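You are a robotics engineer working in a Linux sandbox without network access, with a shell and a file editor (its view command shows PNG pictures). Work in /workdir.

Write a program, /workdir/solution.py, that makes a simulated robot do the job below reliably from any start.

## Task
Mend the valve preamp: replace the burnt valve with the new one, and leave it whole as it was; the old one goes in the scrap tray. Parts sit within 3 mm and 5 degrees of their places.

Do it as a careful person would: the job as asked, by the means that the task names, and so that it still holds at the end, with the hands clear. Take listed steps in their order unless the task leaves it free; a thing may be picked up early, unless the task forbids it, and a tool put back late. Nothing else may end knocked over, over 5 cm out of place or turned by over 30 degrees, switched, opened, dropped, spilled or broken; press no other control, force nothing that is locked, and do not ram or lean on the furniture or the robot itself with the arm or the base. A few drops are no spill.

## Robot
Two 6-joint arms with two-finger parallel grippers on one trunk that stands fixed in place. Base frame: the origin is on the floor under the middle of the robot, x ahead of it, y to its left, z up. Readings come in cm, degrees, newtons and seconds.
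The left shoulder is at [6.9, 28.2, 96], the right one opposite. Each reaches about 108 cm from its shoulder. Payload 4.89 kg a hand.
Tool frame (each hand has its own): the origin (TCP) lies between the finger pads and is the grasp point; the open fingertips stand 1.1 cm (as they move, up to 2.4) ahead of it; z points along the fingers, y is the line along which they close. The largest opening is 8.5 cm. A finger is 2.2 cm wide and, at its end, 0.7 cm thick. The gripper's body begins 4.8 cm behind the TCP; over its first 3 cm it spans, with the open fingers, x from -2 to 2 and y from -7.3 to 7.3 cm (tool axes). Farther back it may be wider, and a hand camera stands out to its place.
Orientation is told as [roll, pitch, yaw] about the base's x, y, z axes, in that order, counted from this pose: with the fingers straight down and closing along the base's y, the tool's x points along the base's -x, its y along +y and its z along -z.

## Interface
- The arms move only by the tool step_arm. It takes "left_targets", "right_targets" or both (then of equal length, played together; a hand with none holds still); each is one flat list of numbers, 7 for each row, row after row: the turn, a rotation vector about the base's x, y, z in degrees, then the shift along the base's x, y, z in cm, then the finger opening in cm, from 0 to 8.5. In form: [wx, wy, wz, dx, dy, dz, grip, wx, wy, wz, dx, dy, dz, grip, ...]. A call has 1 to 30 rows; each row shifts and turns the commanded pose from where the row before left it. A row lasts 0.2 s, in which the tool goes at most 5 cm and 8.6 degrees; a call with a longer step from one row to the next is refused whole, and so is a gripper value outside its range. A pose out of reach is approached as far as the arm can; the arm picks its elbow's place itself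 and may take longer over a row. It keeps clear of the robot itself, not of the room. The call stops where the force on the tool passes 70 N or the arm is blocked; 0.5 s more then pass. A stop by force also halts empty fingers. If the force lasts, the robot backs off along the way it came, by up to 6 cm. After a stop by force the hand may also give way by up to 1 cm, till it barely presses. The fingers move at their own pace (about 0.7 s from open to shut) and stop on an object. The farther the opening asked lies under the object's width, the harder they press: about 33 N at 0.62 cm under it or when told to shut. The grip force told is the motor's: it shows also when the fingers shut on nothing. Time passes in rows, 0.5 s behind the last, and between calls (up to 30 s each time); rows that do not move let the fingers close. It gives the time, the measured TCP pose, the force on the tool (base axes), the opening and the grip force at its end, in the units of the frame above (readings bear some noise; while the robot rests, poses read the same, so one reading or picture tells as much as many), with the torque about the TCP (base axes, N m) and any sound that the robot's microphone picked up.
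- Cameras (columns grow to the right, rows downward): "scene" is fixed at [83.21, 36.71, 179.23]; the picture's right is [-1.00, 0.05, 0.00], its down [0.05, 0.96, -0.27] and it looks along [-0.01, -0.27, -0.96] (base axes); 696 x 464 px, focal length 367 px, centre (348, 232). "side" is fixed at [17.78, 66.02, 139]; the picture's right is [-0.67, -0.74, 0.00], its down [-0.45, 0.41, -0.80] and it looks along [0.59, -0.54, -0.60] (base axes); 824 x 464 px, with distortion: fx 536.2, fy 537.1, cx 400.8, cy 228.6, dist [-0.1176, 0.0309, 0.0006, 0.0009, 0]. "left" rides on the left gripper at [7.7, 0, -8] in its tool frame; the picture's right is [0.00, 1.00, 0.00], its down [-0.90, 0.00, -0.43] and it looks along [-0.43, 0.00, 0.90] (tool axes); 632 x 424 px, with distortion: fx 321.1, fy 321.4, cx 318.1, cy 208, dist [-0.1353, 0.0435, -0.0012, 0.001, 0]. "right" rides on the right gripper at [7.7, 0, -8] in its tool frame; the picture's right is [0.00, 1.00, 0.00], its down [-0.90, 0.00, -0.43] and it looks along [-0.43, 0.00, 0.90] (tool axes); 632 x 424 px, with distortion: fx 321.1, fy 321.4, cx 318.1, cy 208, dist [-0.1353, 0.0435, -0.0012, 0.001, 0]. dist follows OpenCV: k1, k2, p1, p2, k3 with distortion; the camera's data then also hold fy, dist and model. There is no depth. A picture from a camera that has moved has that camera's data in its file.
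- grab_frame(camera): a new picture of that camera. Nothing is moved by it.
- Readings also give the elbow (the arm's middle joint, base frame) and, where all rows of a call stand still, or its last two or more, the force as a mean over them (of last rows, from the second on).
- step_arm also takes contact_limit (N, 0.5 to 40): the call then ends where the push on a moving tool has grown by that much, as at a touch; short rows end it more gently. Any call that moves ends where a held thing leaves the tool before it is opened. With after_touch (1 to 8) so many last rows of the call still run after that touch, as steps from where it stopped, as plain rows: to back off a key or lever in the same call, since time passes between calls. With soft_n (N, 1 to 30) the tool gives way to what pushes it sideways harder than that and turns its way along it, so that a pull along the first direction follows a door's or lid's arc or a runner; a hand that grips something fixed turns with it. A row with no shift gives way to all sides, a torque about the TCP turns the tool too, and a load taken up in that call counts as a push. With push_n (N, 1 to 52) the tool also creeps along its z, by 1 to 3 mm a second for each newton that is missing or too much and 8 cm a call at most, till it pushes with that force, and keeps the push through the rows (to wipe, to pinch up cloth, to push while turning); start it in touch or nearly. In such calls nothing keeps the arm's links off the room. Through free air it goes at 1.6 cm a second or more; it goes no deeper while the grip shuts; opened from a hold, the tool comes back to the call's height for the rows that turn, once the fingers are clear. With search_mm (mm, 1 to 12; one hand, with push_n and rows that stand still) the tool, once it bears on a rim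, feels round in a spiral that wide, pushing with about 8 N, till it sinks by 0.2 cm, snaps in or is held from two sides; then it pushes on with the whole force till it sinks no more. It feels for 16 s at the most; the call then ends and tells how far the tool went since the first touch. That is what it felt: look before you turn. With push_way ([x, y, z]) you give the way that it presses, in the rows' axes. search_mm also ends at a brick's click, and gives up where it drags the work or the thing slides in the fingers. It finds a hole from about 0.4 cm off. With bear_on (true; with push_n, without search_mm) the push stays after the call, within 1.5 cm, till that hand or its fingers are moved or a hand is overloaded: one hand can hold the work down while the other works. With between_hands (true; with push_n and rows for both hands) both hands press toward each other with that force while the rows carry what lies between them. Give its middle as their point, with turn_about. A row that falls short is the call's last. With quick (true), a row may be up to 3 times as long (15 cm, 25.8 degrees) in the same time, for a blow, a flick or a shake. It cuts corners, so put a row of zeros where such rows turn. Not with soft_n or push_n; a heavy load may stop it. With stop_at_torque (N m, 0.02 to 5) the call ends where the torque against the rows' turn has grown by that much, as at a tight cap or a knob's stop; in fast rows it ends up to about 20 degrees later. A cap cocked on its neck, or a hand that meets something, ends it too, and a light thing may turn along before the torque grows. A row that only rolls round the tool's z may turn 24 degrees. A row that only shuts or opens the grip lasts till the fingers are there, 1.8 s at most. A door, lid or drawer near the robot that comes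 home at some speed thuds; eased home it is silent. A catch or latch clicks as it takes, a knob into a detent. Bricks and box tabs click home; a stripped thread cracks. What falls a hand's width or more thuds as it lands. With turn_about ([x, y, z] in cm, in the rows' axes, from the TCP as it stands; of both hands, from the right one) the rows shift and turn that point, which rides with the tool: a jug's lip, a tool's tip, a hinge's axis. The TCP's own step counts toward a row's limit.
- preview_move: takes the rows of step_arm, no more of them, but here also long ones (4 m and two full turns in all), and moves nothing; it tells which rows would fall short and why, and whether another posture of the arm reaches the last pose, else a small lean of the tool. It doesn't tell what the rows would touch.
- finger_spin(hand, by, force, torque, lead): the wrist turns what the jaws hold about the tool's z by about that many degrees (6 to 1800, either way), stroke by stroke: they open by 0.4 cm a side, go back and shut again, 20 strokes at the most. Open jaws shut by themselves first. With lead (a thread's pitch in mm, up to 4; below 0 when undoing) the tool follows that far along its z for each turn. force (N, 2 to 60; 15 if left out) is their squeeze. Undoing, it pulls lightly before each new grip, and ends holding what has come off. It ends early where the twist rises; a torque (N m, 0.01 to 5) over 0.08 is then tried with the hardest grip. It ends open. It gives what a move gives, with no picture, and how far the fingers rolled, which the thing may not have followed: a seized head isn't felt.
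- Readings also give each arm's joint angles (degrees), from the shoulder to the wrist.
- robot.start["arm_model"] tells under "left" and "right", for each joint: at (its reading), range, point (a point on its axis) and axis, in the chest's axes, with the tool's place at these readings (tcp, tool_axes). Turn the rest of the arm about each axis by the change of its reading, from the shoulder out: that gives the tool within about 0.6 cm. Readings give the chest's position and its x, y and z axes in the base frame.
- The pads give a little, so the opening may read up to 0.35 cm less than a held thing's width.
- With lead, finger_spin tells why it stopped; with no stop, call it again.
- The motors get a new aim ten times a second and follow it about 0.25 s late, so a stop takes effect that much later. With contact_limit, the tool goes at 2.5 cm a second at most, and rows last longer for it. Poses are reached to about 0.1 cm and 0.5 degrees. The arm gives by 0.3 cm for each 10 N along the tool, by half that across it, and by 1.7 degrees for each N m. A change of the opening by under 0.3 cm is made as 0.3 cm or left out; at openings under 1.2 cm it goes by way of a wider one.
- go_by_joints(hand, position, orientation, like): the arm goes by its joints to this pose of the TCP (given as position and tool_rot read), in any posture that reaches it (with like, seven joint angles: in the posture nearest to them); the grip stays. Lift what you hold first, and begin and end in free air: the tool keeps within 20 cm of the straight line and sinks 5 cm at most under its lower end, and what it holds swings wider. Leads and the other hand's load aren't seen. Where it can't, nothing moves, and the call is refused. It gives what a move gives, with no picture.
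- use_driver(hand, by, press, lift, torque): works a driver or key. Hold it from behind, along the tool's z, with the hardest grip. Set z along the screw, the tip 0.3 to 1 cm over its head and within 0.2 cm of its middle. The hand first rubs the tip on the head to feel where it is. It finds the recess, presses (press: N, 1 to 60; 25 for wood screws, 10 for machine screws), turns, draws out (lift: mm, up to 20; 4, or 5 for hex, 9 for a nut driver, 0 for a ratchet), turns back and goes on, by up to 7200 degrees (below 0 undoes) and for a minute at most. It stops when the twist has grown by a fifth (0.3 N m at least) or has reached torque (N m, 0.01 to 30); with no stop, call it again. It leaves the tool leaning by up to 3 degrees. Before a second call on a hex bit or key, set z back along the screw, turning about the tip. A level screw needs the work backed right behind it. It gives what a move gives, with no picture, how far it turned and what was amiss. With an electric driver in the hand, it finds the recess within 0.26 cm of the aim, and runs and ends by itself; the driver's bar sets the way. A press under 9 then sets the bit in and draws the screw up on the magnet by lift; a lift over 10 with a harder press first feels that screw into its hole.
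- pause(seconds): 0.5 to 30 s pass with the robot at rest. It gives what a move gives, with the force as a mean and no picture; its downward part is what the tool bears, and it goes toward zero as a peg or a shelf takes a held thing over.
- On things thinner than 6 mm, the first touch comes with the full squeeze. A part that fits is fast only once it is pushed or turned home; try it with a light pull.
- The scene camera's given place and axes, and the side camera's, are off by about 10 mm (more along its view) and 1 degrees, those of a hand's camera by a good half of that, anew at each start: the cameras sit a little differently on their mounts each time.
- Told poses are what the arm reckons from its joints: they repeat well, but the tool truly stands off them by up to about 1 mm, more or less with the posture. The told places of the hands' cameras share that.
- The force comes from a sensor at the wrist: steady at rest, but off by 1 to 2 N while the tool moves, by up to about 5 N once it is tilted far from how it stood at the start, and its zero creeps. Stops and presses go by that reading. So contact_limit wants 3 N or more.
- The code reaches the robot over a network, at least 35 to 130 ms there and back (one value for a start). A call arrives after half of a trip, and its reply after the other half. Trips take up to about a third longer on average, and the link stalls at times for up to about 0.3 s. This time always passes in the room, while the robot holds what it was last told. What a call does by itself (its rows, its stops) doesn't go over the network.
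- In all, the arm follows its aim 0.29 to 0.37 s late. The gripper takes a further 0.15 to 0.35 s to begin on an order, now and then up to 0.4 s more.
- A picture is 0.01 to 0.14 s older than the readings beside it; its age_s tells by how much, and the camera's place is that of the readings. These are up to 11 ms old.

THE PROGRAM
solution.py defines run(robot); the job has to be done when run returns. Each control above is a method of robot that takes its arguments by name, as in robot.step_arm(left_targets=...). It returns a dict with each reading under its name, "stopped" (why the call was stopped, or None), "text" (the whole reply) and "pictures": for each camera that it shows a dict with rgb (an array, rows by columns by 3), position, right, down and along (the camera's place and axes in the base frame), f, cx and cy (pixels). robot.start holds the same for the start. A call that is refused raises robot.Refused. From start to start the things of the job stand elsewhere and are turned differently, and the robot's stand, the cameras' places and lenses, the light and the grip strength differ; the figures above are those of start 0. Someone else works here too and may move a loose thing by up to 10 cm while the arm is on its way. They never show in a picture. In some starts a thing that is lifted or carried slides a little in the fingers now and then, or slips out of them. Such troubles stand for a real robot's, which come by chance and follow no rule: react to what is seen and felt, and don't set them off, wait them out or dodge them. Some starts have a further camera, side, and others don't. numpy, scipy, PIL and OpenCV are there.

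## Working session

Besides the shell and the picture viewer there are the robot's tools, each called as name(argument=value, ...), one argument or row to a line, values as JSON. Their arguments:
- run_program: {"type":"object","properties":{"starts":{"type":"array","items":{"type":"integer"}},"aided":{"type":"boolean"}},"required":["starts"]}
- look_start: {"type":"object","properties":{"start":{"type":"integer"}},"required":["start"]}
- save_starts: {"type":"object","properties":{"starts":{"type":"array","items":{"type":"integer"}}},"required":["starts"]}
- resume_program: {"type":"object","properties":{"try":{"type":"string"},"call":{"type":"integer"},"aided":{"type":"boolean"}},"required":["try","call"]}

Start 0 reads:
t: 0.0
left_position: [67.84, 32.62, 107.55]
left_tool_rot: [0.0, 0.0, -0.3]
left_wrist_force: [0.0, 0.0, 0.0]
left_wrist_torque: [0.0, 0.0, 0.0]
left_width: 8.53
left_grip_force: 0.0
left_joint angles: [-3.7, 16.7, 0.0, 80.6, 97.3, 90.0, -4.0]
left_elbow: [18.21, 42.09, 136.7]
right_position: [52.81, -18.76, 104.73]
right_tool_rot: [0.0, 0.0, -0.1]
right_wrist_force: [0.0, 0.0, 0.0]
right_wrist_torque: [0.0, 0.0, 0.0]
right_width: 8.53
right_grip_force: 0.0
right_joint angles: [11.6, 3.4, 0.0, 100.7, 104.0, 90.0, 11.6]
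right_elbow: [8.31, -40.8, 138.4]
chest position: [-0.0, 0.03, 95.99]
chest axes: [[1.0, -0.0002, 0.0], [0.0002, 1.0, 0.0], [0.0, 0.0, 1.0]]
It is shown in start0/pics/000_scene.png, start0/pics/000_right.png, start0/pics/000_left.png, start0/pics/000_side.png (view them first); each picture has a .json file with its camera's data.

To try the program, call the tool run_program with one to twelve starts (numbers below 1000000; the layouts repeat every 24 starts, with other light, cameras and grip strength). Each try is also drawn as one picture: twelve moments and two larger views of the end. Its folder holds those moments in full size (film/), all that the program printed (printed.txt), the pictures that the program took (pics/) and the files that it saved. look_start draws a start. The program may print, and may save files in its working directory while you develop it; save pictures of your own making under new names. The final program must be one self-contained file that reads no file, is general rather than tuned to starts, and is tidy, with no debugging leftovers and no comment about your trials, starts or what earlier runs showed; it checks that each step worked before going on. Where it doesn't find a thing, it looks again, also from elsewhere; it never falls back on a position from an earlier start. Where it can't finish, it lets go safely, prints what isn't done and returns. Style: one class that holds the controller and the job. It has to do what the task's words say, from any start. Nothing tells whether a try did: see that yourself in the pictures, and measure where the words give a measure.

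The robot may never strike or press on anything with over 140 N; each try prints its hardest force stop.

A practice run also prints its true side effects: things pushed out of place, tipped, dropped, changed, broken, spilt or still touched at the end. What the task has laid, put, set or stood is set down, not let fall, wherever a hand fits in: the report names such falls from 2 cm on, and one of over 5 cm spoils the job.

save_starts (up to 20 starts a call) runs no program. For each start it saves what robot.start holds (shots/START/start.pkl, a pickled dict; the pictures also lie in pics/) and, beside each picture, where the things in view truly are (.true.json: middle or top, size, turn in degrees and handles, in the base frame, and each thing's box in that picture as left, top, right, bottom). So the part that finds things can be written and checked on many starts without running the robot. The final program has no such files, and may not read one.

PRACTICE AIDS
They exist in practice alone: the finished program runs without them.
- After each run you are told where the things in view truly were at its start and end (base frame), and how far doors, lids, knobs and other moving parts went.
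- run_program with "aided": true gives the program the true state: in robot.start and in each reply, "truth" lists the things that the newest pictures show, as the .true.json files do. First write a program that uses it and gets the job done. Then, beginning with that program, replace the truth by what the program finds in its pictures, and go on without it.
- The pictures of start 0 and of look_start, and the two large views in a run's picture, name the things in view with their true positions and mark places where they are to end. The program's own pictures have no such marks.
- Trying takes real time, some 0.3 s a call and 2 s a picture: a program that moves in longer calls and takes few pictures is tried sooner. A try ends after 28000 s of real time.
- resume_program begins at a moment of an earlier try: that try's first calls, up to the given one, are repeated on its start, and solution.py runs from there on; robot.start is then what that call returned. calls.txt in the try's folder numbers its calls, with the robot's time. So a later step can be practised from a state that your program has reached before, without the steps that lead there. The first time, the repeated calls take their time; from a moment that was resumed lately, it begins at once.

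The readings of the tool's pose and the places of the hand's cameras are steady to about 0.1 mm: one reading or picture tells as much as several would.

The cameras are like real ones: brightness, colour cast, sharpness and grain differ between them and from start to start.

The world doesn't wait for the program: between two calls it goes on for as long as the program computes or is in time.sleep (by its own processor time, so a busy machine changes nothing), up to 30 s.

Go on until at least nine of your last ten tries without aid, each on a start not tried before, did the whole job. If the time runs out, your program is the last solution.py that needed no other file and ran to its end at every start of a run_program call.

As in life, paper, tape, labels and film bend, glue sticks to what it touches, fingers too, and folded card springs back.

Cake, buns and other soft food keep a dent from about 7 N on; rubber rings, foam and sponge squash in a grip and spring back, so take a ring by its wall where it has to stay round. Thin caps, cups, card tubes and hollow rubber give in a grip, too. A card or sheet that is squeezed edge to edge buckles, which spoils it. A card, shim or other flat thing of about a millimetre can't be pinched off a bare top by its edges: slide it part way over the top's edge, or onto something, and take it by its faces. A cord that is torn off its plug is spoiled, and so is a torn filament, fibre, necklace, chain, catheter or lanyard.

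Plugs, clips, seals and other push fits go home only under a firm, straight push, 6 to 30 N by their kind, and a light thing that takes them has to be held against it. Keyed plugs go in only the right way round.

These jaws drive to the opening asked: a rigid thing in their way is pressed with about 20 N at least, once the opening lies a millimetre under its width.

```bash
cd /workdir && ls -laR . | head -60 && cat start0/pics/*.json
```

```text
.:
total 16
drwxr-xr-x  4 agent agent 4096 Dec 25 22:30 .
drwxr-xr-x 22 root  root  4096 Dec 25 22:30 ..
drwxr-xr-x  2 agent agent 4096 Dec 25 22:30 pics
drwxr-xr-x  3 agent agent 4096 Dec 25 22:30 start0

./pics:
total 8
drwxr-xr-x 2 agent agent 4096 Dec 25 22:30 .
drwxr-xr-x 4 agent agent 4096 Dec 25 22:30 ..

./start0:
total 12
drwxr-xr-x 3 agent agent 4096 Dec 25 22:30 .
drwxr-xr-x 4 agent agent 4096 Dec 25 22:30 ..
drwxr-xr-x 2 agent agent 4096 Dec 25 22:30 pics

./start0/pics:
total 2020
drwxr-xr-x 2 agent agent   4096 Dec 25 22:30 .
drwxr-xr-x 3 agent agent   4096 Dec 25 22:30 ..
-rw-r--r-- 1 agent agent    269 Jan  1  1970 000_left.json
-rw-r--r-- 1 agent agent 407769 Jan  1  1970 000_left.png
-rw-r--r-- 1 agent agent    272 Jan  1  1970 000_right.json
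-rw-r--r-- 1 agent agent 396593 Jan  1  1970 000_right.png
-rw-r--r-- 1 agent agent    195 Jan  1  1970 000_scene.json
-rw-r--r-- 1 agent agent 517023 Jan  1  1970 000_scene.png
-rw-r--r-- 1 agent agent    274 Jan  1  1970 000_side.json
-rw-r--r-- 1 agent agent 714303 Jan  1  1970 000_side.png
{"position": [60.12, 32.73, 115.62], "right": [0.0036, 1.0, 0.0023], "down": [0.9023, -0.0042, 0.431], "along": [0.431, 0.0005, -0.9023], "f": 321.1, "cx": 318.1, "cy": 208.0, "fy": 321.4, "dist": [-0.1353, 0.0435, -0.0012, 0.001, 0], "model": "radial", "age_s": 0.035}{"position": [45.07, -18.74, 112.75], "right": [0.0001, 1.0, 0.0024], "down": [0.9026, -0.0011, 0.4306], "along": [0.4306, 0.0021, -0.9026], "f": 321.1, "cx": 318.1, "cy": 208.0, "fy": 321.4, "dist": [-0.1353, 0.0435, -0.0012, 0.001, 0], "model": "radial", "age_s": 0.013}{"position": [83.21, 36.71, 179.23], "right": [-0.9987, 0.0512, 0.0], "down": [0.0492, 0.9608, -0.2728], "along": [-0.014, -0.2724, -0.9621], "f": 367.3, "cx": 348.0, "cy": 232.0, "age_s": 0.032}{"position": [17.78, 66.02, 139.0], "right": [-0.6719, -0.7407, 0.0], "down": [-0.4467, 0.4052, -0.7977], "along": [0.5908, -0.5359, -0.6031], "f": 536.2, "cx": 400.8, "cy": 228.6, "fy": 537.1, "dist": [-0.1176, 0.0309, 0.0006, 0.0009, 0], "model": "radial", "age_s": 0.045}
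```

View /workdir/start0/pics/000_scene.png

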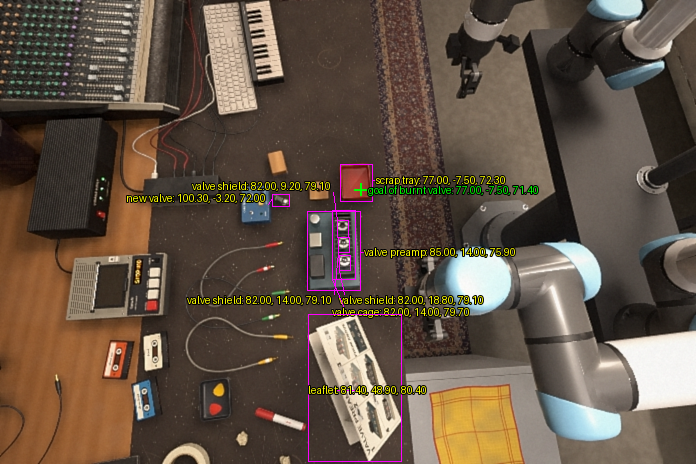

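View /workdir/start0/pics/000_right.png

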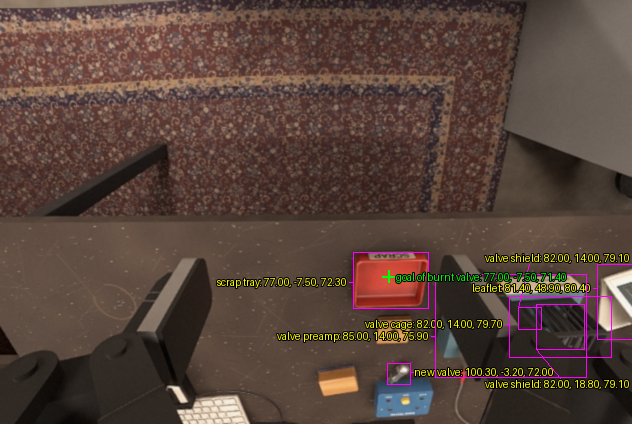

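View /workdir/start0/pics/000_left.png

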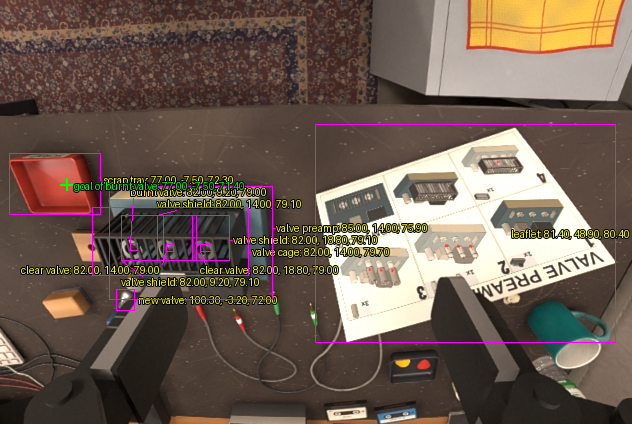

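View /workdir/start0/pics/000_side.png

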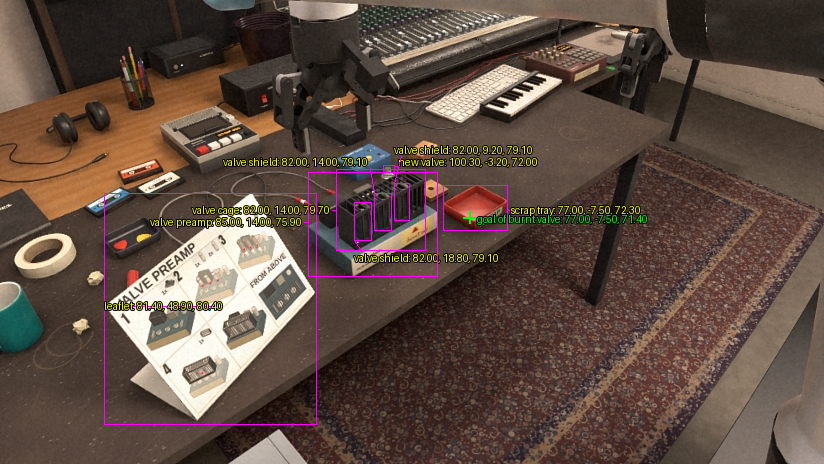

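save_starts(
  starts=[0,1,2,3,4,5,6,7,8,9,10,11,12,13,14,15,16,17,18,19],
)

```text
shots/0: start.pkl, pics/000_scene.true.json, pics/000_right.true.json, pics/000_left.true.json, pics/000_side.true.json
shots/1: start.pkl, pics/000_scene.true.json, pics/000_right.true.json, pics/000_left.true.json, pics/000_side.true.json
shots/2: start.pkl, pics/000_scene.true.json, pics/000_right.true.json, pics/000_left.true.json, pics/000_side.true.json
shots/3: start.pkl, pics/000_scene.true.json, pics/000_right.true.json, pics/000_left.true.json, pics/000_side.true.json
shots/4: start.pkl, pics/000_scene.true.json, pics/000_right.true.json, pics/000_left.true.json, pics/000_side.true.json
shots/5: start.pkl, pics/000_scene.true.json, pics/000_right.true.json, pics/000_left.true.json, pics/000_side.true.json
shots/6: start.pkl, pics/000_scene.true.json, pics/000_right.true.json, pics/000_left.true.json, pics/000_side.true.json
shots/7: start.pkl, pics/000_scene.true.json, pics/000_right.true.json, pics/000_left.true.json, pics/000_side.true.json
shots/8: start.pkl, pics/000_scene.true.json, pics/000_right.true.json, pics/000_left.true.json, pics/000_side.true.json
shots/9: start.pkl, pics/000_scene.true.json, pics/000_right.true.json, pics/000_left.true.json, pics/000_side.true.json
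shots/10: start.pkl, pics/000_scene.true.json, pics/000_right.true.json, pics/000_left.true.json, pics/000_side.true.json
shots/11: start.pkl, pics/000_scene.true.json, pics/000_right.true.json, pics/000_left.true.json, pics/000_side.true.json
shots/12: start.pkl, pics/000_scene.true.json, pics/000_right.true.json, pics/000_left.true.json, pics/000_side.true.json
shots/13: start.pkl, pics/000_scene.true.json, pics/000_right.true.json, pics/000_left.true.json, pics/000_side.true.json
shots/14: start.pkl, pics/000_scene.true.json, pics/000_right.true.json, pics/000_left.true.json, pics/000_side.true.json
shots/15: start.pkl, pics/000_scene.true.json, pics/000_right.true.json, pics/000_left.true.json, pics/000_side.true.json
shots/16: start.pkl, pics/000_scene.true.json, pics/000_right.true.json, pics/000_left.true.json, pics/000_side.true.json
shots/17: start.pkl, pics/000_scene.true.json, pics/000_right.true.json, pics/000_left.true.json, pics/000_side.true.json
shots/18: start.pkl, pics/000_scene.true.json, pics/000_right.true.json, pics/000_left.true.json, pics/000_side.true.json
shots/19: start.pkl, pics/000_scene.true.json, pics/000_right.true.json, pics/000_left.true.json, pics/000_side.true.json
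```

```bash
cd /workdir && ls -R shots | head -40; nproc; free -g; python3 -c "import cv2, scipy, numpy; print(cv2.__version__, scipy.__version__, numpy.__version__)"; pip list 2>/dev/null
```

```text
shots:
0
1
10
11
12
13
14
15
16
17
18
19
2
3
4
5
6
7
8
9

shots/0:
pics
start.pkl

shots/0/pics:
000_left.json
000_left.png
000_left.true.json
000_right.json
000_right.png
000_right.true.json
000_scene.json
000_scene.png
000_scene.true.json
000_side.json
000_side.png
000_side.true.json

2
               total        used        free      shared  buff/cache   available
Mem:               3           0           3           0           0           3
Swap:              0           0           0
4.12.0 1.16.1 2.3.5
```

```bash
cd /workdir && cat shots/0/pics/000_scene.true.json; echo; cat shots/0/pics/000_left.true.json; echo; python3 -c "
import pickle
d=pickle.load(open('shots/0/start.pkl','rb'))
for k,v in d.items():
    if k=='pictures':
        for c,p in v.items(): print(c,{a:(b if a!='rgb' else b.shape) for a,b in p.items()})
    else: print(k,repr(v))
"
```

```text
{"time_s": 0.0, "things": [{"name": "clear valve", "centre": [82.0, 18.8, 79.0], "size": [2.1, 2.1, 6.0], "yaw": -90.0, "tilt": 0, "foot_top_z": [76.0, 82.0]}, {"name": "clear valve", "centre": [82.0, 14.0, 79.0], "size": [2.1, 2.1, 6.0], "yaw": -90.0, "tilt": 0, "foot_top_z": [76.0, 82.0]}, {"name": "new valve", "centre": [100.3, -3.2, 72.0], "size": [2.1, 2.1, 6.0], "yaw": 148.0, "tilt": 90, "foot_top_z": [71.0, 73.1], "box": [272, 194, 289, 206]}, {"name": "valve shield", "centre": [82.0, 18.8, 79.1], "size": [2.9, 2.9, 6.6], "yaw": -90.0, "tilt": 0, "foot_top_z": [75.8, 82.4], "box": [339, 255, 350, 270]}, {"name": "valve shield", "centre": [82.0, 14.0, 79.1], "size": [2.9, 2.9, 6.6], "yaw": -90.0, "tilt":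 0, "foot_top_z": [75.8, 82.4], "box": [338, 237, 349, 252]}, {"name": "valve shield", "centre": [82.0, 9.2, 79.1], "size": [2.9, 2.9, 6.6], "yaw": -90.0, "tilt": 0, "foot_top_z": [75.8, 82.4], "box": [337, 220, 348, 237]}, {"name": "valve cage", "centre": [82.0, 14.0, 79.7], "size": [17.4, 5.2, 7.8], "yaw": -90.0, "tilt": 0, "foot_top_z": [75.8, 83.6], "box": [332, 210, 355, 279]}, {"name": "burnt valve", "centre": [82.0, 9.2, 79.0], "size": [2.1, 2.1, 6.0], "yaw": -90.0, "tilt": 0, "foot_top_z": [76.0, 82.0]}, {"name": "scrap tray", "top": [77.0, -7.5, 71.4], "size": [10.0, 8.0], "yaw": -90.0}, {"name": "leaflet", "centre": [81.4, 48.9, 80.4], "size": [29.7, 14.8, 18.7], "yaw": -70.0, "tilt": 0, "foot_top_z": [71.0, 89.7], "box": [308, 314, 401, 461]}, {"name": "valve preamp", "centre": [85.0, 14.0, 75.9], "size": [22.0, 14.0, 9.8], "yaw": -90.0, "tilt": 0, "foot_top_z": [71.0, 80.8], "box": [307, 211, 360, 290]}, {"name": "scrap tray", "centre": [77.0, -7.5, 72.3], "size": [11.0, 9.0, 2.6], "yaw": -90.0, "tilt": 0, "foot_top_z": [71.0, 73.6], "box": [340, 164, 372, 201]}]}
{"time_s": 0.0, "things": [{"name": "clear valve", "centre": [82.0, 18.8, 79.0], "size": [2.1, 2.1, 6.0], "yaw": -90.0, "tilt": 0, "foot_top_z": [76.0, 82.0], "box": [200, 244, 211, 251]}, {"name": "clear valve", "centre": [82.0, 14.0, 79.0], "size": [2.1, 2.1, 6.0], "yaw": -90.0, "tilt": 0, "foot_top_z": [76.0, 82.0], "box": [166, 244, 173, 251]}, {"name": "new valve", "centre": [100.3, -3.2, 72.0], "size": [2.1, 2.1, 6.0], "yaw": 148.0, "tilt": 90, "foot_top_z": [71.0, 73.1], "box": [116, 289, 134, 310]}, {"name": "valve shield", "centre": [82.0, 18.8, 79.1], "size": [2.9, 2.9, 6.6], "yaw": -90.0, "tilt": 0, "foot_top_z": [75.8, 82.4], "box": [192, 215, 229, 260]}, {"name": "valve shield", "centre":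 [82.0, 14.0, 79.1], "size": [2.9, 2.9, 6.6], "yaw": -90.0, "tilt": 0, "foot_top_z": [75.8, 82.4], "box": [157, 215, 196, 260]}, {"name": "valve shield", "centre": [82.0, 9.2, 79.1], "size": [2.9, 2.9, 6.6], "yaw": -90.0, "tilt": 0, "foot_top_z": [75.8, 82.4], "box": [121, 215, 163, 260]}, {"name": "valve cage", "centre": [82.0, 14.0, 79.7], "size": [17.4, 5.2, 7.8], "yaw": -90.0, "tilt": 0, "foot_top_z": [75.8, 83.6], "box": [92, 207, 248, 275]}, {"name": "burnt valve", "centre": [82.0, 9.2, 79.0], "size": [2.1, 2.1, 6.0], "yaw": -90.0, "tilt": 0, "foot_top_z": [76.0, 82.0], "box": [130, 243, 137, 250]}, {"name": "scrap tray", "top": [77.0, -7.5, 71.4], "size": [10.0, 8.0], "yaw": -90.0}, {"name": "leaflet", "centre": [81.4, 48.9, 80.4], "size": [29.7, 14.8, 18.7], "yaw": -70.0, "tilt": 0, "foot_top_z": [71.0, 89.7], "box": [315, 124, 615, 342]}, {"name": "valve preamp", "centre": [85.0, 14.0, 75.9], "size": [22.0, 14.0, 9.8], "yaw": -90.0, "tilt": 0, "foot_top_z": [71.0, 80.8], "box": [109, 186, 272, 299]}, {"name": "scrap tray", "centre": [77.0, -7.5, 72.3], "size": [11.0, 9.0, 2.6], "yaw": -90.0, "tilt": 0, "foot_top_z": [71.0, 73.6], "box": [9, 153, 100, 214]}]}
stopped None
text 't: 0.0\nleft_position: [67.84, 32.62, 107.55]\nleft_tool_rot: [0.0, 0.0, -0.3]\nleft_wrist_force: [0.0, 0.0, 0.0]\nleft_wrist_torque: [0.0, 0.0, 0.0]\nleft_width: 8.53\nleft_grip_force: 0.0\nleft_joint angles: [-3.7, 16.7, 0.0, 80.6, 97.3, 90.0, -4.0]\nleft_elbow: [18.21, 42.09, 136.7]\nright_position: [52.81, -18.76, 104.73]\nright_tool_rot: [0.0, 0.0, -0.1]\nright_wrist_force: [0.0, 0.0, 0.0]\nright_wrist_torque: [0.0, 0.0, 0.0]\nright_width: 8.53\nright_grip_force: 0.0\nright_joint angles: [11.6, 3.4, 0.0, 100.7, 104.0, 90.0, 11.6]\nright_elbow: [8.31, -40.8, 138.4]\nchest position: [-0.0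, 0.03, 95.99]\nchest axes: [[1.0, -0.0002, 0.0], [0.0002, 1.0, 0.0], [0.0, 0.0, 1.0]]'
t 0.0
left_position [67.84, 32.62, 107.55]
left_tool_rot [0.0, 0.0, -0.3]
left_wrist_force [0.0, 0.0, 0.0]
left_wrist_torque [0.0, 0.0, 0.0]
left_width 8.53
left_grip_force 0.0
left_joint angles [-3.7, 16.7, 0.0, 80.6, 97.3, 90.0, -4.0]
left_elbow [18.21, 42.09, 136.7]
right_position [52.81, -18.76, 104.73]
right_tool_rot [0.0, 0.0, -0.1]
right_wrist_force [0.0, 0.0, 0.0]
right_wrist_torque [0.0, 0.0, 0.0]
right_width 8.53
right_grip_force 0.0
right_joint angles [11.6, 3.4, 0.0, 100.7, 104.0, 90.0, 11.6]
right_elbow [8.31, -40.8, 138.4]
chest position [-0.0, 0.03, 95.99]
chest axes [[1.0, -0.0002, 0.0], [0.0002, 1.0, 0.0], [0.0, 0.0, 1.0]]
scene {'position': array([ 83.21,  36.71, 179.23]), 'right': array([-0.9987,  0.0512,  0.    ]), 'down': array([ 0.0492,  0.9608, -0.2728]), 'along': array([-0.014 , -0.2724, -0.9621]), 'f': 367.3, 'cx': 348.0, 'cy': 232.0, 'age_s': 0.032, 'rgb': (464, 696, 3)}
right {'position': array([ 45.07, -18.74, 112.75]), 'right': array([1.0e-04, 1.0e+00, 2.4e-03]), 'down': array([ 0.9026, -0.0011,  0.4306]), 'along': array([ 0.4306,  0.0021, -0.9026]), 'f': 321.1, 'cx': 318.1, 'cy': 208.0, 'fy': 321.4, 'dist': array([-0.1353,  0.0435, -0.0012,  0.001 ,  0.    ]), 'model': 'radial', 'age_s': 0.013, 'rgb': (424, 632, 3)}
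left {'position': array([ 60.12,  32.73, 115.62]), 'right': array([0.0036, 1.    , 0.0023]), 'down': array([ 0.9023, -0.0042,  0.431 ]), 'along': array([ 4.310e-01,  5.000e-04, -9.023e-01]), 'f': 321.1, 'cx': 318.1, 'cy': 208.0, 'fy': 321.4, 'dist': array([-0.1353,  0.0435, -0.0012,  0.001 ,  0.    ]), 'model': 'radial', 'age_s': 0.035, 'rgb': (424, 632, 3)}
side {'position': array([ 17.78,  66.02, 139.  ]), 'right': array([-0.6719, -0.7407,  0.    ]), 'down': array([-0.4467,  0.4052, -0.7977]), 'along': array([ 0.5908, -0.5359, -0.6031]), 'f': 536.2, 'cx': 400.8, 'cy': 228.6, 'fy': 537.1, 'dist': array([-0.1176,  0.0309,  0.0006,  0.0009,  0.    ]), 'model': 'radial', 'age_s': 0.045, 'rgb': (464, 824, 3)}
arm_model {'left': {'at': [-3.74, 16.67, 0.0, 80.62, 97.33, 90.01, -3.98], 'range': [[-170.0, 170.0], [-95.0, 112.0], [0.0, 0.0], [2.0, 164.0], [-66.0, 273.0], [-170.0, 170.0], [-175.0, 175.0]], 'point': [[6.0, 42.0, 0.0], [6.9, 28.23, 0.0], [6.9, 28.23, 0.0], [18.21, 42.1, 40.71], [57.01, 44.64, 35.74], [57.84, 31.96, 35.74], [67.83, 32.62, 25.75]], 'axis': [[0.0, 0.0, -1.0], [-0.0653, 0.9979, 0.0], [0.0, 0.0, 0.0], [-0.0653, 0.9979, 0.0], [0.0653, -0.9979, 0.0], [0.9979, 0.0653, 0.0007], [-0.0007, -0.0002, 1.0]], 'slides': [False, False, False, False, False, False, False], 'tcp': [67.84, 32.62, 11.54], 'tool_axes': [[-1.0, 0.0042, -0.0007], [0.0042, 1.0, 0.0002], [0.0007, 0.0002, -1.0]]}, 'right': {'at': [11.55, 3.37, 0.0, 100.67, 104.03, 90.0, 11.59], 'range': [[-170.0, 170.0], [-95.0, 112.0], [0.0, 0.0], [2.0, 164.0], [-66.0, 273.0], [-170.0, 170.0], [-175.0, 175.0]], 'point': [[6.0, -42.0, 0.0], [3.24, -28.48, 0.0], [3.24, -28.48, 0.0], [8.3, -40.81, 42.43], [45.56, -33.2, 32.92], [43.02, -20.76, 32.92], [52.82, -18.75, 22.92]], 'axis': [[0.0, 0.0, 1.0], [-0.2002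, 0.9797, 0.0], [0.0, 0.0, 0.0], [-0.2002, 0.9797, 0.0], [0.2002, -0.9797, 0.0], [-0.9798, -0.2002, 0.0001], [-0.0002, 0.0001, -1.0]], 'slides': [False, False, False, False, False, False, False], 'tcp': [52.82, -18.75, 8.71], 'tool_axes': [[-1.0, 0.0007, 0.0002], [0.0007, 1.0, 0.0001], [-0.0002, 0.0001, -1.0]]}}
```

save_starts(
  starts=[20,21,22,23,24,25,26,27,28,29,30,31,32,33,34,35,36,37,38,39],
)

```text
shots/20: start.pkl, pics/000_scene.true.json, pics/000_right.true.json, pics/000_left.true.json, pics/000_side.true.json
shots/21: start.pkl, pics/000_scene.true.json, pics/000_right.true.json, pics/000_left.true.json, pics/000_side.true.json
shots/22: start.pkl, pics/000_scene.true.json, pics/000_right.true.json, pics/000_left.true.json, pics/000_side.true.json
shots/23: start.pkl, pics/000_scene.true.json, pics/000_right.true.json, pics/000_left.true.json, pics/000_side.true.json
shots/24: start.pkl, pics/000_scene.true.json, pics/000_right.true.json, pics/000_left.true.json, pics/000_side.true.json
shots/25: start.pkl, pics/000_scene.true.json, pics/000_right.true.json, pics/000_left.true.json, pics/000_side.true.json
shots/26: start.pkl, pics/000_scene.true.json, pics/000_right.true.json, pics/000_left.true.json, pics/000_side.true.json
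shots/27: start.pkl, pics/000_scene.true.json, pics/000_right.true.json, pics/000_left.true.json, pics/000_side.true.json
shots/28: start.pkl, pics/000_scene.true.json, pics/000_right.true.json, pics/000_left.true.json, pics/000_side.true.json
shots/29: start.pkl, pics/000_scene.true.json, pics/000_right.true.json, pics/000_left.true.json, pics/000_side.true.json
shots/30: start.pkl, pics/000_scene.true.json, pics/000_right.true.json, pics/000_left.true.json, pics/000_side.true.json
shots/31: start.pkl, pics/000_scene.true.json, pics/000_right.true.json, pics/000_left.true.json, pics/000_side.true.json
shots/32: start.pkl, pics/000_scene.true.json, pics/000_right.true.json, pics/000_left.true.json, pics/000_side.true.json
shots/33: start.pkl, pics/000_scene.true.json, pics/000_right.true.json, pics/000_left.true.json, pics/000_side.true.json
shots/34: start.pkl, pics/000_scene.true.json, pics/000_right.true.json, pics/000_left.true.json, pics/000_side.true.json
shots/35: start.pkl, pics/000_scene.true.json, pics/000_right.true.json, pics/000_left.true.json, pics/000_side.true.json
shots/36: start.pkl, pics/000_scene.true.json, pics/000_right.true.json, pics/000_left.true.json, pics/000_side.true.json
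shots/37: start.pkl, pics/000_scene.true.json, pics/000_right.true.json, pics/000_left.true.json, pics/000_side.true.json
shots/38: start.pkl, pics/000_scene.true.json, pics/000_right.true.json, pics/000_left.true.json, pics/000_side.true.json
shots/39: start.pkl, pics/000_scene.true.json, pics/000_right.true.json, pics/000_left.true.json, pics/000_side.true.json
```

```bash
cd /workdir && cat > tab.py <<'E'
import json,glob,pickle
for s in range(40):
    T={}
    for f in glob.glob(f'shots/{s}/pics/*.true.json'):
        for t in json.load(open(f))['things']:
            if 'centre' in t: T[(t['name'],tuple(t['centre']))]=t
    d=pickle.load(open(f'shots/{s}/start.pkl','rb'))
    print(s,list(d['pictures']),d['left_position'],d['right_position'],d['chest position'], d['pictures']['scene']['position'], d['pictures']['scene']['f'],d['pictures']['left']['f'],d['pictures']['left']['rgb'].shape)
    for k in sorted(T):
        t=T[k]
        if t['name'] in('valve shield',): continue
        print('    ',t['name'],t['centre'],t['size'],t['yaw'],t['tilt'],t['foot_top_z'])
E
python3 tab.py | head -230
```

```text
0 ['scene', 'right', 'left', 'side'] [67.84, 32.62, 107.55] [52.81, -18.76, 104.73] [-0.0, 0.03, 95.99] [ 83.21  36.71 179.23] 367.3 321.1 (424, 632, 3)
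     burnt valve [82.0, 9.2, 79.0] [2.1, 2.1, 6.0] -90.0 0 [76.0, 82.0]
     clear valve [82.0, 14.0, 79.0] [2.1, 2.1, 6.0] -90.0 0 [76.0, 82.0]
     clear valve [82.0, 18.8, 79.0] [2.1, 2.1, 6.0] -90.0 0 [76.0, 82.0]
     leaflet [81.4, 48.9, 80.4] [29.7, 14.8, 18.7] -70.0 0 [71.0, 89.7]
     new valve [100.3, -3.2, 72.0] [2.1, 2.1, 6.0] 148.0 90 [71.0, 73.1]
     scrap tray [77.0, -7.5, 72.3] [11.0, 9.0, 2.6] -90.0 0 [71.0, 73.6]
     valve cage [82.0, 14.0, 79.7] [17.4, 5.2, 7.8] -90.0 0 [75.8, 83.6]
     valve preamp [85.0, 14.0, 75.9] [22.0, 14.0, 9.8] -90.0 0 [71.0, 80.8]
1 ['scene', 'right', 'left', 'side'] [65.34, 30.07, 104.21] [59.44, -19.28, 104.5] [-0.0, 0.01, 95.98] [ 70.91  10.84 174.52] 626.7 321.1 (424, 632, 3)
     burnt valve [87.0, 4.2, 79.0] [2.1, 2.1, 6.0] -90.0 0 [76.0, 82.0]
     clear valve [87.0, 9.0, 79.0] [2.1, 2.1, 6.0] -90.0 0 [76.0, 82.0]
     clear valve [87.0, 13.8, 79.0] [2.1, 2.1, 6.0] -90.0 0 [76.0, 82.0]
     leaflet [88.2, 41.9, 80.4] [29.7, 14.8, 18.7] -74.0 0 [71.0, 89.7]
     new valve [92.7, -10.3, 72.0] [2.1, 2.1, 6.0] -54.0 90 [71.0, 73.1]
     scrap tray [82.0, -12.5, 72.3] [11.0, 9.0, 2.6] -90.0 0 [71.0, 73.6]
     valve cage [87.0, 9.0, 79.7] [17.4, 5.2, 7.8] -90.0 0 [75.8, 83.6]
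     valve preamp [90.0, 9.0, 75.9] [22.0, 14.0, 9.8] -90.0 0 [71.0, 80.8]
2 ['scene', 'right', 'left', 'side'] [51.59, 21.98, 104.05] [50.66, -23.93, 102.59] [0.01, 0.0, 95.99] [ 38.59  11.26 171.48] 637.4 321.1 (424, 632, 3)
     burnt valve [82.0, 4.2, 79.0] [2.1, 2.1, 6.0] -90.0 0 [76.0, 82.0]
     clear valve [82.0, 9.0, 79.0] [2.1, 2.1, 6.0] -90.0 0 [76.0, 82.0]
     clear valve [82.0, 13.8, 79.0] [2.1, 2.1, 6.0] -90.0 0 [76.0, 82.0]
     new valve [93.2, -13.2, 72.0] [2.1, 2.1, 6.0] -61.0 90 [71.0, 73.1]
     scrap tray [77.0, -12.5, 72.3] [11.0, 9.0, 2.6] -90.0 0 [71.0, 73.6]
     valve cage [82.0, 9.0, 79.7] [17.4, 5.2, 7.8] -90.0 0 [75.8, 83.6]
3 ['scene', 'right', 'left', 'side'] [50.13, 25.09, 106.26] [55.19, -22.21, 106.71] [0.0, 0.01, 96.01] [100.21  20.28 175.23] 624.3 321.1 (424, 632, 3)
     burnt valve [82.0, 4.2, 79.0] [2.1, 2.1, 6.0] -90.0 0 [76.0, 82.0]
     clear valve [82.0, 9.0, 79.0] [2.1, 2.1, 6.0] -90.0 0 [76.0, 82.0]
     clear valve [82.0, 13.8, 79.0] [2.1, 2.1, 6.0] -90.0 0 [76.0, 82.0]
     new valve [96.0, -6.3, 72.0] [2.1, 2.1, 6.0] 134.0 90 [71.0, 73.1]
     scrap tray [77.0, -12.5, 72.3] [11.0, 9.0, 2.6] -90.0 0 [71.0, 73.6]
     valve cage [82.0, 9.0, 79.7] [17.4, 5.2, 7.8] -90.0 0 [75.8, 83.6]
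4 ['scene', 'right', 'left', 'side'] [55.17, 34.17, 111.91] [63.75, -23.67, 109.9] [0.0, -0.02, 96.0] [ 21.72  26.46 176.45] 389.7 321.1 (424, 632, 3)
     banded spare plug [69.9, 38.4, 71.4] [0.9, 0.9, 3.9] -78.0 90 [71.0, 71.9]
     burnt valve [47.0, 4.2, 79.0] [2.1, 2.1, 6.0] -90.0 0 [76.0, 82.0]
     clear valve [47.0, 9.0, 79.0] [2.1, 2.1, 6.0] -90.0 0 [76.0, 82.0]
     clear valve [47.0, 13.8, 79.0] [2.1, 2.1, 6.0] -90.0 0 [76.0, 82.0]
     cord tester [72.1, -4.8, 72.6] [11.0, 8.0, 3.2] -97.0 0 [71.0, 74.2]
     felt cleaning block [66.0, -20.0, 72.6] [7.0, 4.5, 3.2] -78.0 0 [71.0, 74.2]
     leaflet [47.5, 40.6, 80.4] [29.7, 14.8, 18.7] -73.0 0 [71.0, 89.7]
     new valve [65.5, 1.2, 72.0] [2.1, 2.1, 6.0] -165.0 90 [71.0, 73.1]
     plain spare plug [65.7, 32.3, 71.4] [0.9, 0.9, 3.9] -96.0 90 [71.0, 71.9]Traceback (most recent call last):
  File "/workdir/tab.py", line 12, in <module>
    print('    ',t['name'],t['centre'],t['size'],t['yaw'],t['tilt'],t['foot_top_z'])
                                       ~^^^^^^^^
KeyError: 'size'
```

```bash
cd /workdir && mkdir -p v && python3 -c "
import cv2,numpy as np
for k in range(2):
    ims=[cv2.resize(cv2.imread(f'shots/{s}/pics/000_scene.png'),(696,464)) for s in range(k*6,k*6+6)]
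    cv2.imwrite(f'v/scene{k}.png',np.vstack([np.hstack(ims[i:i+2]) for i in (0,2,4)]))
im=cv2.imread('shots/0/pics/000_left.png')
cv2.imwrite('v/a.png',cv2.resize(im[110:360,300:632],None,fx=4,fy=4,interpolation=cv2.INTER_CUBIC)[::-1,::-1])
cv2.imwrite('v/b.png',cv2.resize(im[130:340,0:300],None,fx=4,fy=4,interpolation=cv2.INTER_CUBIC))
"
```

```text
(no output)
```

```bash
cd /workdir && cat > tab.py <<'E'
import json,glob,pickle
for s in range(40):
    T={}
    for f in glob.glob(f'shots/{s}/pics/*.true.json'):
        for t in json.load(open(f))['things']:
            if 'centre' in t: T[(t['name'],tuple(t['centre']))]=t
    d=pickle.load(open(f'shots/{s}/start.pkl','rb'))
    g=lambda n:[ (t['centre'],t.get('yaw'),t.get('tilt')) for k,t in T.items() if k[0]==n]
    print(s,len(d['pictures']),'amp',g('valve preamp'),'cage',g('valve cage'),'burnt',g('burnt valve'),'new',g('new valve'),'tray',g('scrap tray'), 'leaf',g('leaflet'))
    if s<5 or s==7: print('      ',sorted({k[0] for k in T}))
E
python3 tab.py
```

```text
0 4 amp [([85.0, 14.0, 75.9], -90.0, 0)] cage [([82.0, 14.0, 79.7], -90.0, 0)] burnt [([82.0, 9.2, 79.0], -90.0, 0)] new [([100.3, -3.2, 72.0], 148.0, 90)] tray [([77.0, -7.5, 72.3], -90.0, 0)] leaf [([81.4, 48.9, 80.4], -70.0, 0)]
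       ['burnt valve', 'clear valve', 'leaflet', 'new valve', 'scrap tray', 'valve cage', 'valve preamp', 'valve shield']
1 4 amp [([90.0, 9.0, 75.9], -90.0, 0)] cage [([87.0, 9.0, 79.7], -90.0, 0)] burnt [([87.0, 4.2, 79.0], -90.0, 0)] new [([92.7, -10.3, 72.0], -54.0, 90)] tray [([82.0, -12.5, 72.3], -90.0, 0)] leaf [([88.2, 41.9, 80.4], -74.0, 0)]
       ['burnt valve', 'clear valve', 'leaflet', 'new valve', 'scrap tray', 'valve cage', 'valve preamp', 'valve shield']
2 4 amp [] cage [([82.0, 9.0, 79.7], -90.0, 0)] burnt [([82.0, 4.2, 79.0], -90.0, 0)] new [([93.2, -13.2, 72.0], -61.0, 90)] tray [([77.0, -12.5, 72.3], -90.0, 0)] leaf []
       ['burnt valve', 'clear valve', 'new valve', 'scrap tray', 'valve cage', 'valve shield']
3 4 amp [] cage [([82.0, 9.0, 79.7], -90.0, 0)] burnt [([82.0, 4.2, 79.0], -90.0, 0)] new [([96.0, -6.3, 72.0], 134.0, 90)] tray [([77.0, -12.5, 72.3], -90.0, 0)] leaf []
       ['burnt valve', 'clear valve', 'new valve', 'scrap tray', 'valve cage', 'valve shield']
4 4 amp [] cage [([47.0, 9.0, 79.7], -90.0, 0)] burnt [([47.0, 4.2, 79.0], -90.0, 0)] new [([65.5, 1.2, 72.0], -165.0, 90)] tray [] leaf [([47.5, 40.6, 80.4], -73.0, 0)]
       ['banded spare plug', 'burnt valve', 'clear valve', 'cord tester', 'felt cleaning block', 'leaflet', 'new valve', 'plain spare plug', 'test button', 'valve cage', 'valve holder', 'valve shield']
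5 4 amp [] cage [([87.0, 4.0, 79.7], -90.0, 0)] burnt [([87.0, -0.8, 79.0], -90.0, 0)] new [([77.9, 1.0, 72.0], -5.0, 90)] tray [([82.0, -17.5, 72.3], -90.0, 0)] leaf []
6 4 amp [] cage [([77.0, 4.0, 79.7], -90.0, 0)] burnt [([77.0, -0.8, 79.0], -90.0, 0)] new [([78.0, -26.3, 72.0], -148.0, 90)] tray [([70.9, -21.2, 72.3], -95.0, 0)] leaf [([77.8, 39.8, 80.4], -71.0, 0)]
7 4 amp [([80.0, 9.0, 75.9], -90.0, 0)] cage [([77.0, 9.0, 79.7], -90.0, 0)] burnt [([77.0, 4.2, 79.0], -90.0, 0)] new [([91.2, -8.0, 72.0], 107.0, 90)] tray [([72.0, -12.5, 72.3], -90.0, 0)] leaf [([76.8, 45.0, 80.4], -70.0, 0)]
       ['burnt valve', 'clear valve', 'leaflet', 'new valve', 'scrap tray', 'valve cage', 'valve holder', 'valve preamp', 'valve shield']
8 4 amp [] cage [([87.0, 14.0, 79.7], -90.0, 0)] burnt [([87.0, 9.2, 79.0], -90.0, 0)] new [([87.3, -13.1, 72.0], -142.0, 90)] tray [] leaf []
9 4 amp [] cage [([82.0, 4.0, 79.7], -90.0, 0)] burnt [([82.0, -0.8, 79.0], -90.0, 0)] new [([95.0, -11.6, 72.4], 37.0, 103)] tray [([77.0, -17.5, 72.3], -90.0, 0)] leaf []
10 4 amp [] cage [([87.0, 4.0, 79.7], -90.0, 0)] burnt [] new [([95.8, -24.9, 72.0], -53.0, 90)] tray [([82.0, -17.5, 72.3], -90.0, 0)] leaf [([86.7, 39.1, 80.4], -72.0, 0)]
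11 4 amp [] cage [([87.0, 14.0, 79.7], -90.0, 0)] burnt [([87.0, 9.2, 79.0], -90.0, 0)] new [([91.7, -10.9, 72.0], 74.0, 90)] tray [([82.0, -7.5, 72.3], -90.0, 0)] leaf []
12 4 amp [] cage [([87.0, 4.0, 79.7], -90.0, 0)] burnt [([87.0, -0.8, 79.0], -90.0, 0)] new [([79.3, 8.5, 72.0], -108.0, 90)] tray [] leaf [([86.2, 40.7, 80.4], -69.0, 0)]
13 4 amp [] cage [([77.0, 19.0, 79.7], -90.0, 0)] burnt [([77.0, 14.2, 79.0], -90.0, 0)] new [([70.1, 10.1, 72.0], -19.0, 90)] tray [([72.0, -2.5, 72.3], -90.0, 0)] leaf []
14 4 amp [([85.0, 9.0, 75.9], -90.0, 0)] cage [([82.0, 9.0, 79.7], -90.0, 0)] burnt [([82.0, 4.2, 79.0], -90.0, 0)] new [([91.7, -16.7, 72.1], -123.0, 90)] tray [([77.0, -12.5, 72.3], -90.0, 0)] leaf [([81.0, 43.2, 80.4], -68.0, 0)]
15 4 amp [] cage [([82.0, 9.0, 79.7], -90.0, 0)] burnt [([82.0, 4.2, 79.0], -90.0, 0)] new [([74.6, 11.2, 72.0], 34.0, 90)] tray [([77.0, -12.5, 72.3], -90.0, 0)] leaf [([81.7, 42.0, 80.4], -70.0, 0)]
16 4 amp [] cage [([87.0, 19.0, 79.7], -90.0, 0)] burnt [([87.0, 14.2, 79.0], -90.0, 0)] new [([96.5, 2.2, 72.0], -9.0, 90)] tray [([82.0, -2.5, 72.3], -90.0, 0)] leaf []
17 4 amp [] cage [([82.0, 9.0, 79.7], -90.0, 0)] burnt [] new [([73.6, 8.1, 72.0], -96.0, 90)] tray [([77.0, -12.5, 72.3], -90.0, 0)] leaf [([80.8, 44.0, 80.4], -70.0, 0)]
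18 4 amp [] cage [([82.0, 19.0, 79.7], -90.0, 0)] burnt [([82.0, 14.2, 79.0], -90.0, 0)] new [([75.3, 6.8, 72.0], -138.0, 90)] tray [([78.5, -0.9, 72.3], 0.0, 0)] leaf []
19 4 amp [] cage [([87.0, 14.0, 79.7], -90.0, 0)] burnt [([87.0, 9.2, 79.0], -90.0, 0)] new [([96.0, -13.2, 72.0], 87.0, 90)] tray [([82.0, -7.5, 72.3], -90.0, 0)] leaf [([86.7, 45.5, 80.4], -70.0, 0)]
20 4 amp [] cage [([77.0, 4.0, 79.7], -90.0, 0)] burnt [] new [([86.9, -18.5, 72.0], -28.0, 90)] tray [] leaf [([77.0, 39.5, 80.4], -70.0, 0)]
21 4 amp [] cage [([75.0, 8.5, 79.7], -135.0, 0)] burnt [([71.6, 5.1, 79.0], -135.0, 0)] new [([71.9, -8.6, 72.0], -34.0, 90)] tray [([57.7, -2.3, 72.3], -26.0, 0)] leaf []
22 4 amp [] cage [([82.0, 14.0, 79.7], -90.0, 0)] burnt [([82.0, 9.2, 79.0], -90.0, 0)] new [([86.1, -7.7, 72.0], 178.0, 90)] tray [] leaf [([81.3, 48.6, 80.4], -70.0, 0)]
23 4 amp [] cage [([82.0, 9.0, 79.7], -90.0, 0)] burnt [([82.0, 4.2, 79.0], -90.0, 0)] new [([97.1, 1.4, 72.0], 6.0, 90)] tray [([77.0, -12.5, 72.3], -90.0, 0)] leaf []
24 4 amp [([85.0, 14.0, 75.9], -90.0, 0)] cage [([82.0, 14.0, 79.7], -90.0, 0)] burnt [([82.0, 9.2, 79.0], -90.0, 0)] new [([100.3, -3.2, 72.0], 148.0, 90)] tray [] leaf [([81.4, 48.9, 80.4], -70.0, 0)]
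25 4 amp [([90.0, 9.0, 75.9], -90.0, 0)] cage [([87.0, 9.0, 79.7], -90.0, 0)] burnt [([87.0, 4.2, 79.0], -90.0, 0)] new [([92.7, -10.3, 72.0], -54.0, 90)] tray [] leaf [([88.1, 42.0, 80.4], -74.0, 0)]
26 4 amp [] cage [([82.0, 9.0, 79.7], -90.0, 0)] burnt [([82.0, 4.2, 79.0], -90.0, 0)] new [([93.2, -13.2, 72.0], -61.0, 90)] tray [] leaf [([83.3, 41.3, 80.4], -75.0, 0)]
27 4 amp [] cage [([82.0, 9.0, 79.7], -90.0, 0)] burnt [] new [([96.0, -6.3, 72.0], 134.0, 90)] tray [([77.0, -12.5, 72.3], -90.0, 0)] leaf []
28 4 amp [] cage [([47.0, 9.0, 79.7], -90.0, 0)] burnt [([47.0, 4.2, 79.0], -90.0, 0)] new [([65.5, 1.2, 72.0], -165.0, 90)] tray [] leaf []
29 4 amp [] cage [([87.0, 4.0, 79.7], -90.0, 0)] burnt [] new [([77.9, 1.0, 72.0], -5.0, 90)] tray [([82.0, -17.5, 72.3], -90.0, 0)] leaf [([86.6, 33.5, 80.4], -73.0, 0)]
30 4 amp [] cage [([77.0, 4.0, 79.7], -90.0, 0)] burnt [] new [([78.0, -26.3, 72.0], -148.0, 90)] tray [([70.9, -21.2, 72.3], -95.0, 0)] leaf []
31 4 amp [] cage [([77.0, 9.0, 79.7], -90.0, 0)] burnt [([77.0, 4.2, 79.0], -90.0, 0)] new [([91.2, -8.0, 72.0], 107.0, 90)] tray [([72.0, -12.5, 72.3], -90.0, 0)] leaf [([76.8, 45.0, 80.4], -70.0, 0)]
32 4 amp [] cage [([87.0, 14.0, 79.7], -90.0, 0)] burnt [([87.0, 9.2, 79.0], -90.0, 0)] new [([87.3, -13.1, 72.0], -142.0, 90)] tray [([80.4, -7.7, 72.3], -94.0, 0)] leaf [([86.9, 48.9, 80.4], -69.0, 0)]
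33 4 amp [] cage [([82.0, 4.0, 79.7], -90.0, 0)] burnt [([82.0, -0.8, 79.0], -90.0, 0)] new [([95.0, -11.6, 72.4], 37.0, 103)] tray [([77.0, -17.5, 72.3], -90.0, 0)] leaf [([81.2, 38.4, 80.4], -70.0, 0)]
34 4 amp [] cage [([87.0, 4.0, 79.7], -90.0, 0)] burnt [] new [([95.8, -24.9, 72.0], -53.0, 90)] tray [] leaf []
35 4 amp [] cage [([87.0, 14.0, 79.7], -90.0, 0)] burnt [] new [([91.7, -10.9, 72.0], 74.0, 90)] tray [] leaf [([88.6, 50.0, 80.4], -78.0, 0)]
36 4 amp [] cage [([87.0, 4.0, 79.7], -90.0, 0)] burnt [([87.0, -0.8, 79.0], -90.0, 0)] new [([79.3, 8.5, 72.0], -108.0, 90)] tray [([82.0, -17.5, 72.3], -90.0, 0)] leaf [([86.2, 40.7, 80.4], -69.0, 0)]
37 4 amp [([80.0, 19.0, 75.9], -90.0, 0)] cage [([77.0, 19.0, 79.7], -90.0, 0)] burnt [([77.0, 14.2, 79.0], -90.0, 0)] new [([70.1, 10.1, 72.0], -19.0, 90)] tray [([72.0, -2.5, 72.3], -90.0, 0)] leaf [([81.7, 51.9, 80.4], -90.0, 0)]
38 4 amp [] cage [([82.0, 9.0, 79.7], -90.0, 0)] burnt [([82.0, 4.2, 79.0], -90.0, 0)] new [([91.7, -16.7, 72.1], -123.0, 90)] tray [] leaf []
39 4 amp [([85.0, 9.0, 75.9], -90.0, 0)] cage [([82.0, 9.0, 79.7], -90.0, 0)] burnt [([82.0, 4.2, 79.0], -90.0, 0)] new [([74.6, 11.2, 72.0], 34.0, 90)] tray [([77.0, -12.5, 72.3], -90.0, 0)] leaf [([81.7, 42.0, 80.4], -70.0, 0)]
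```

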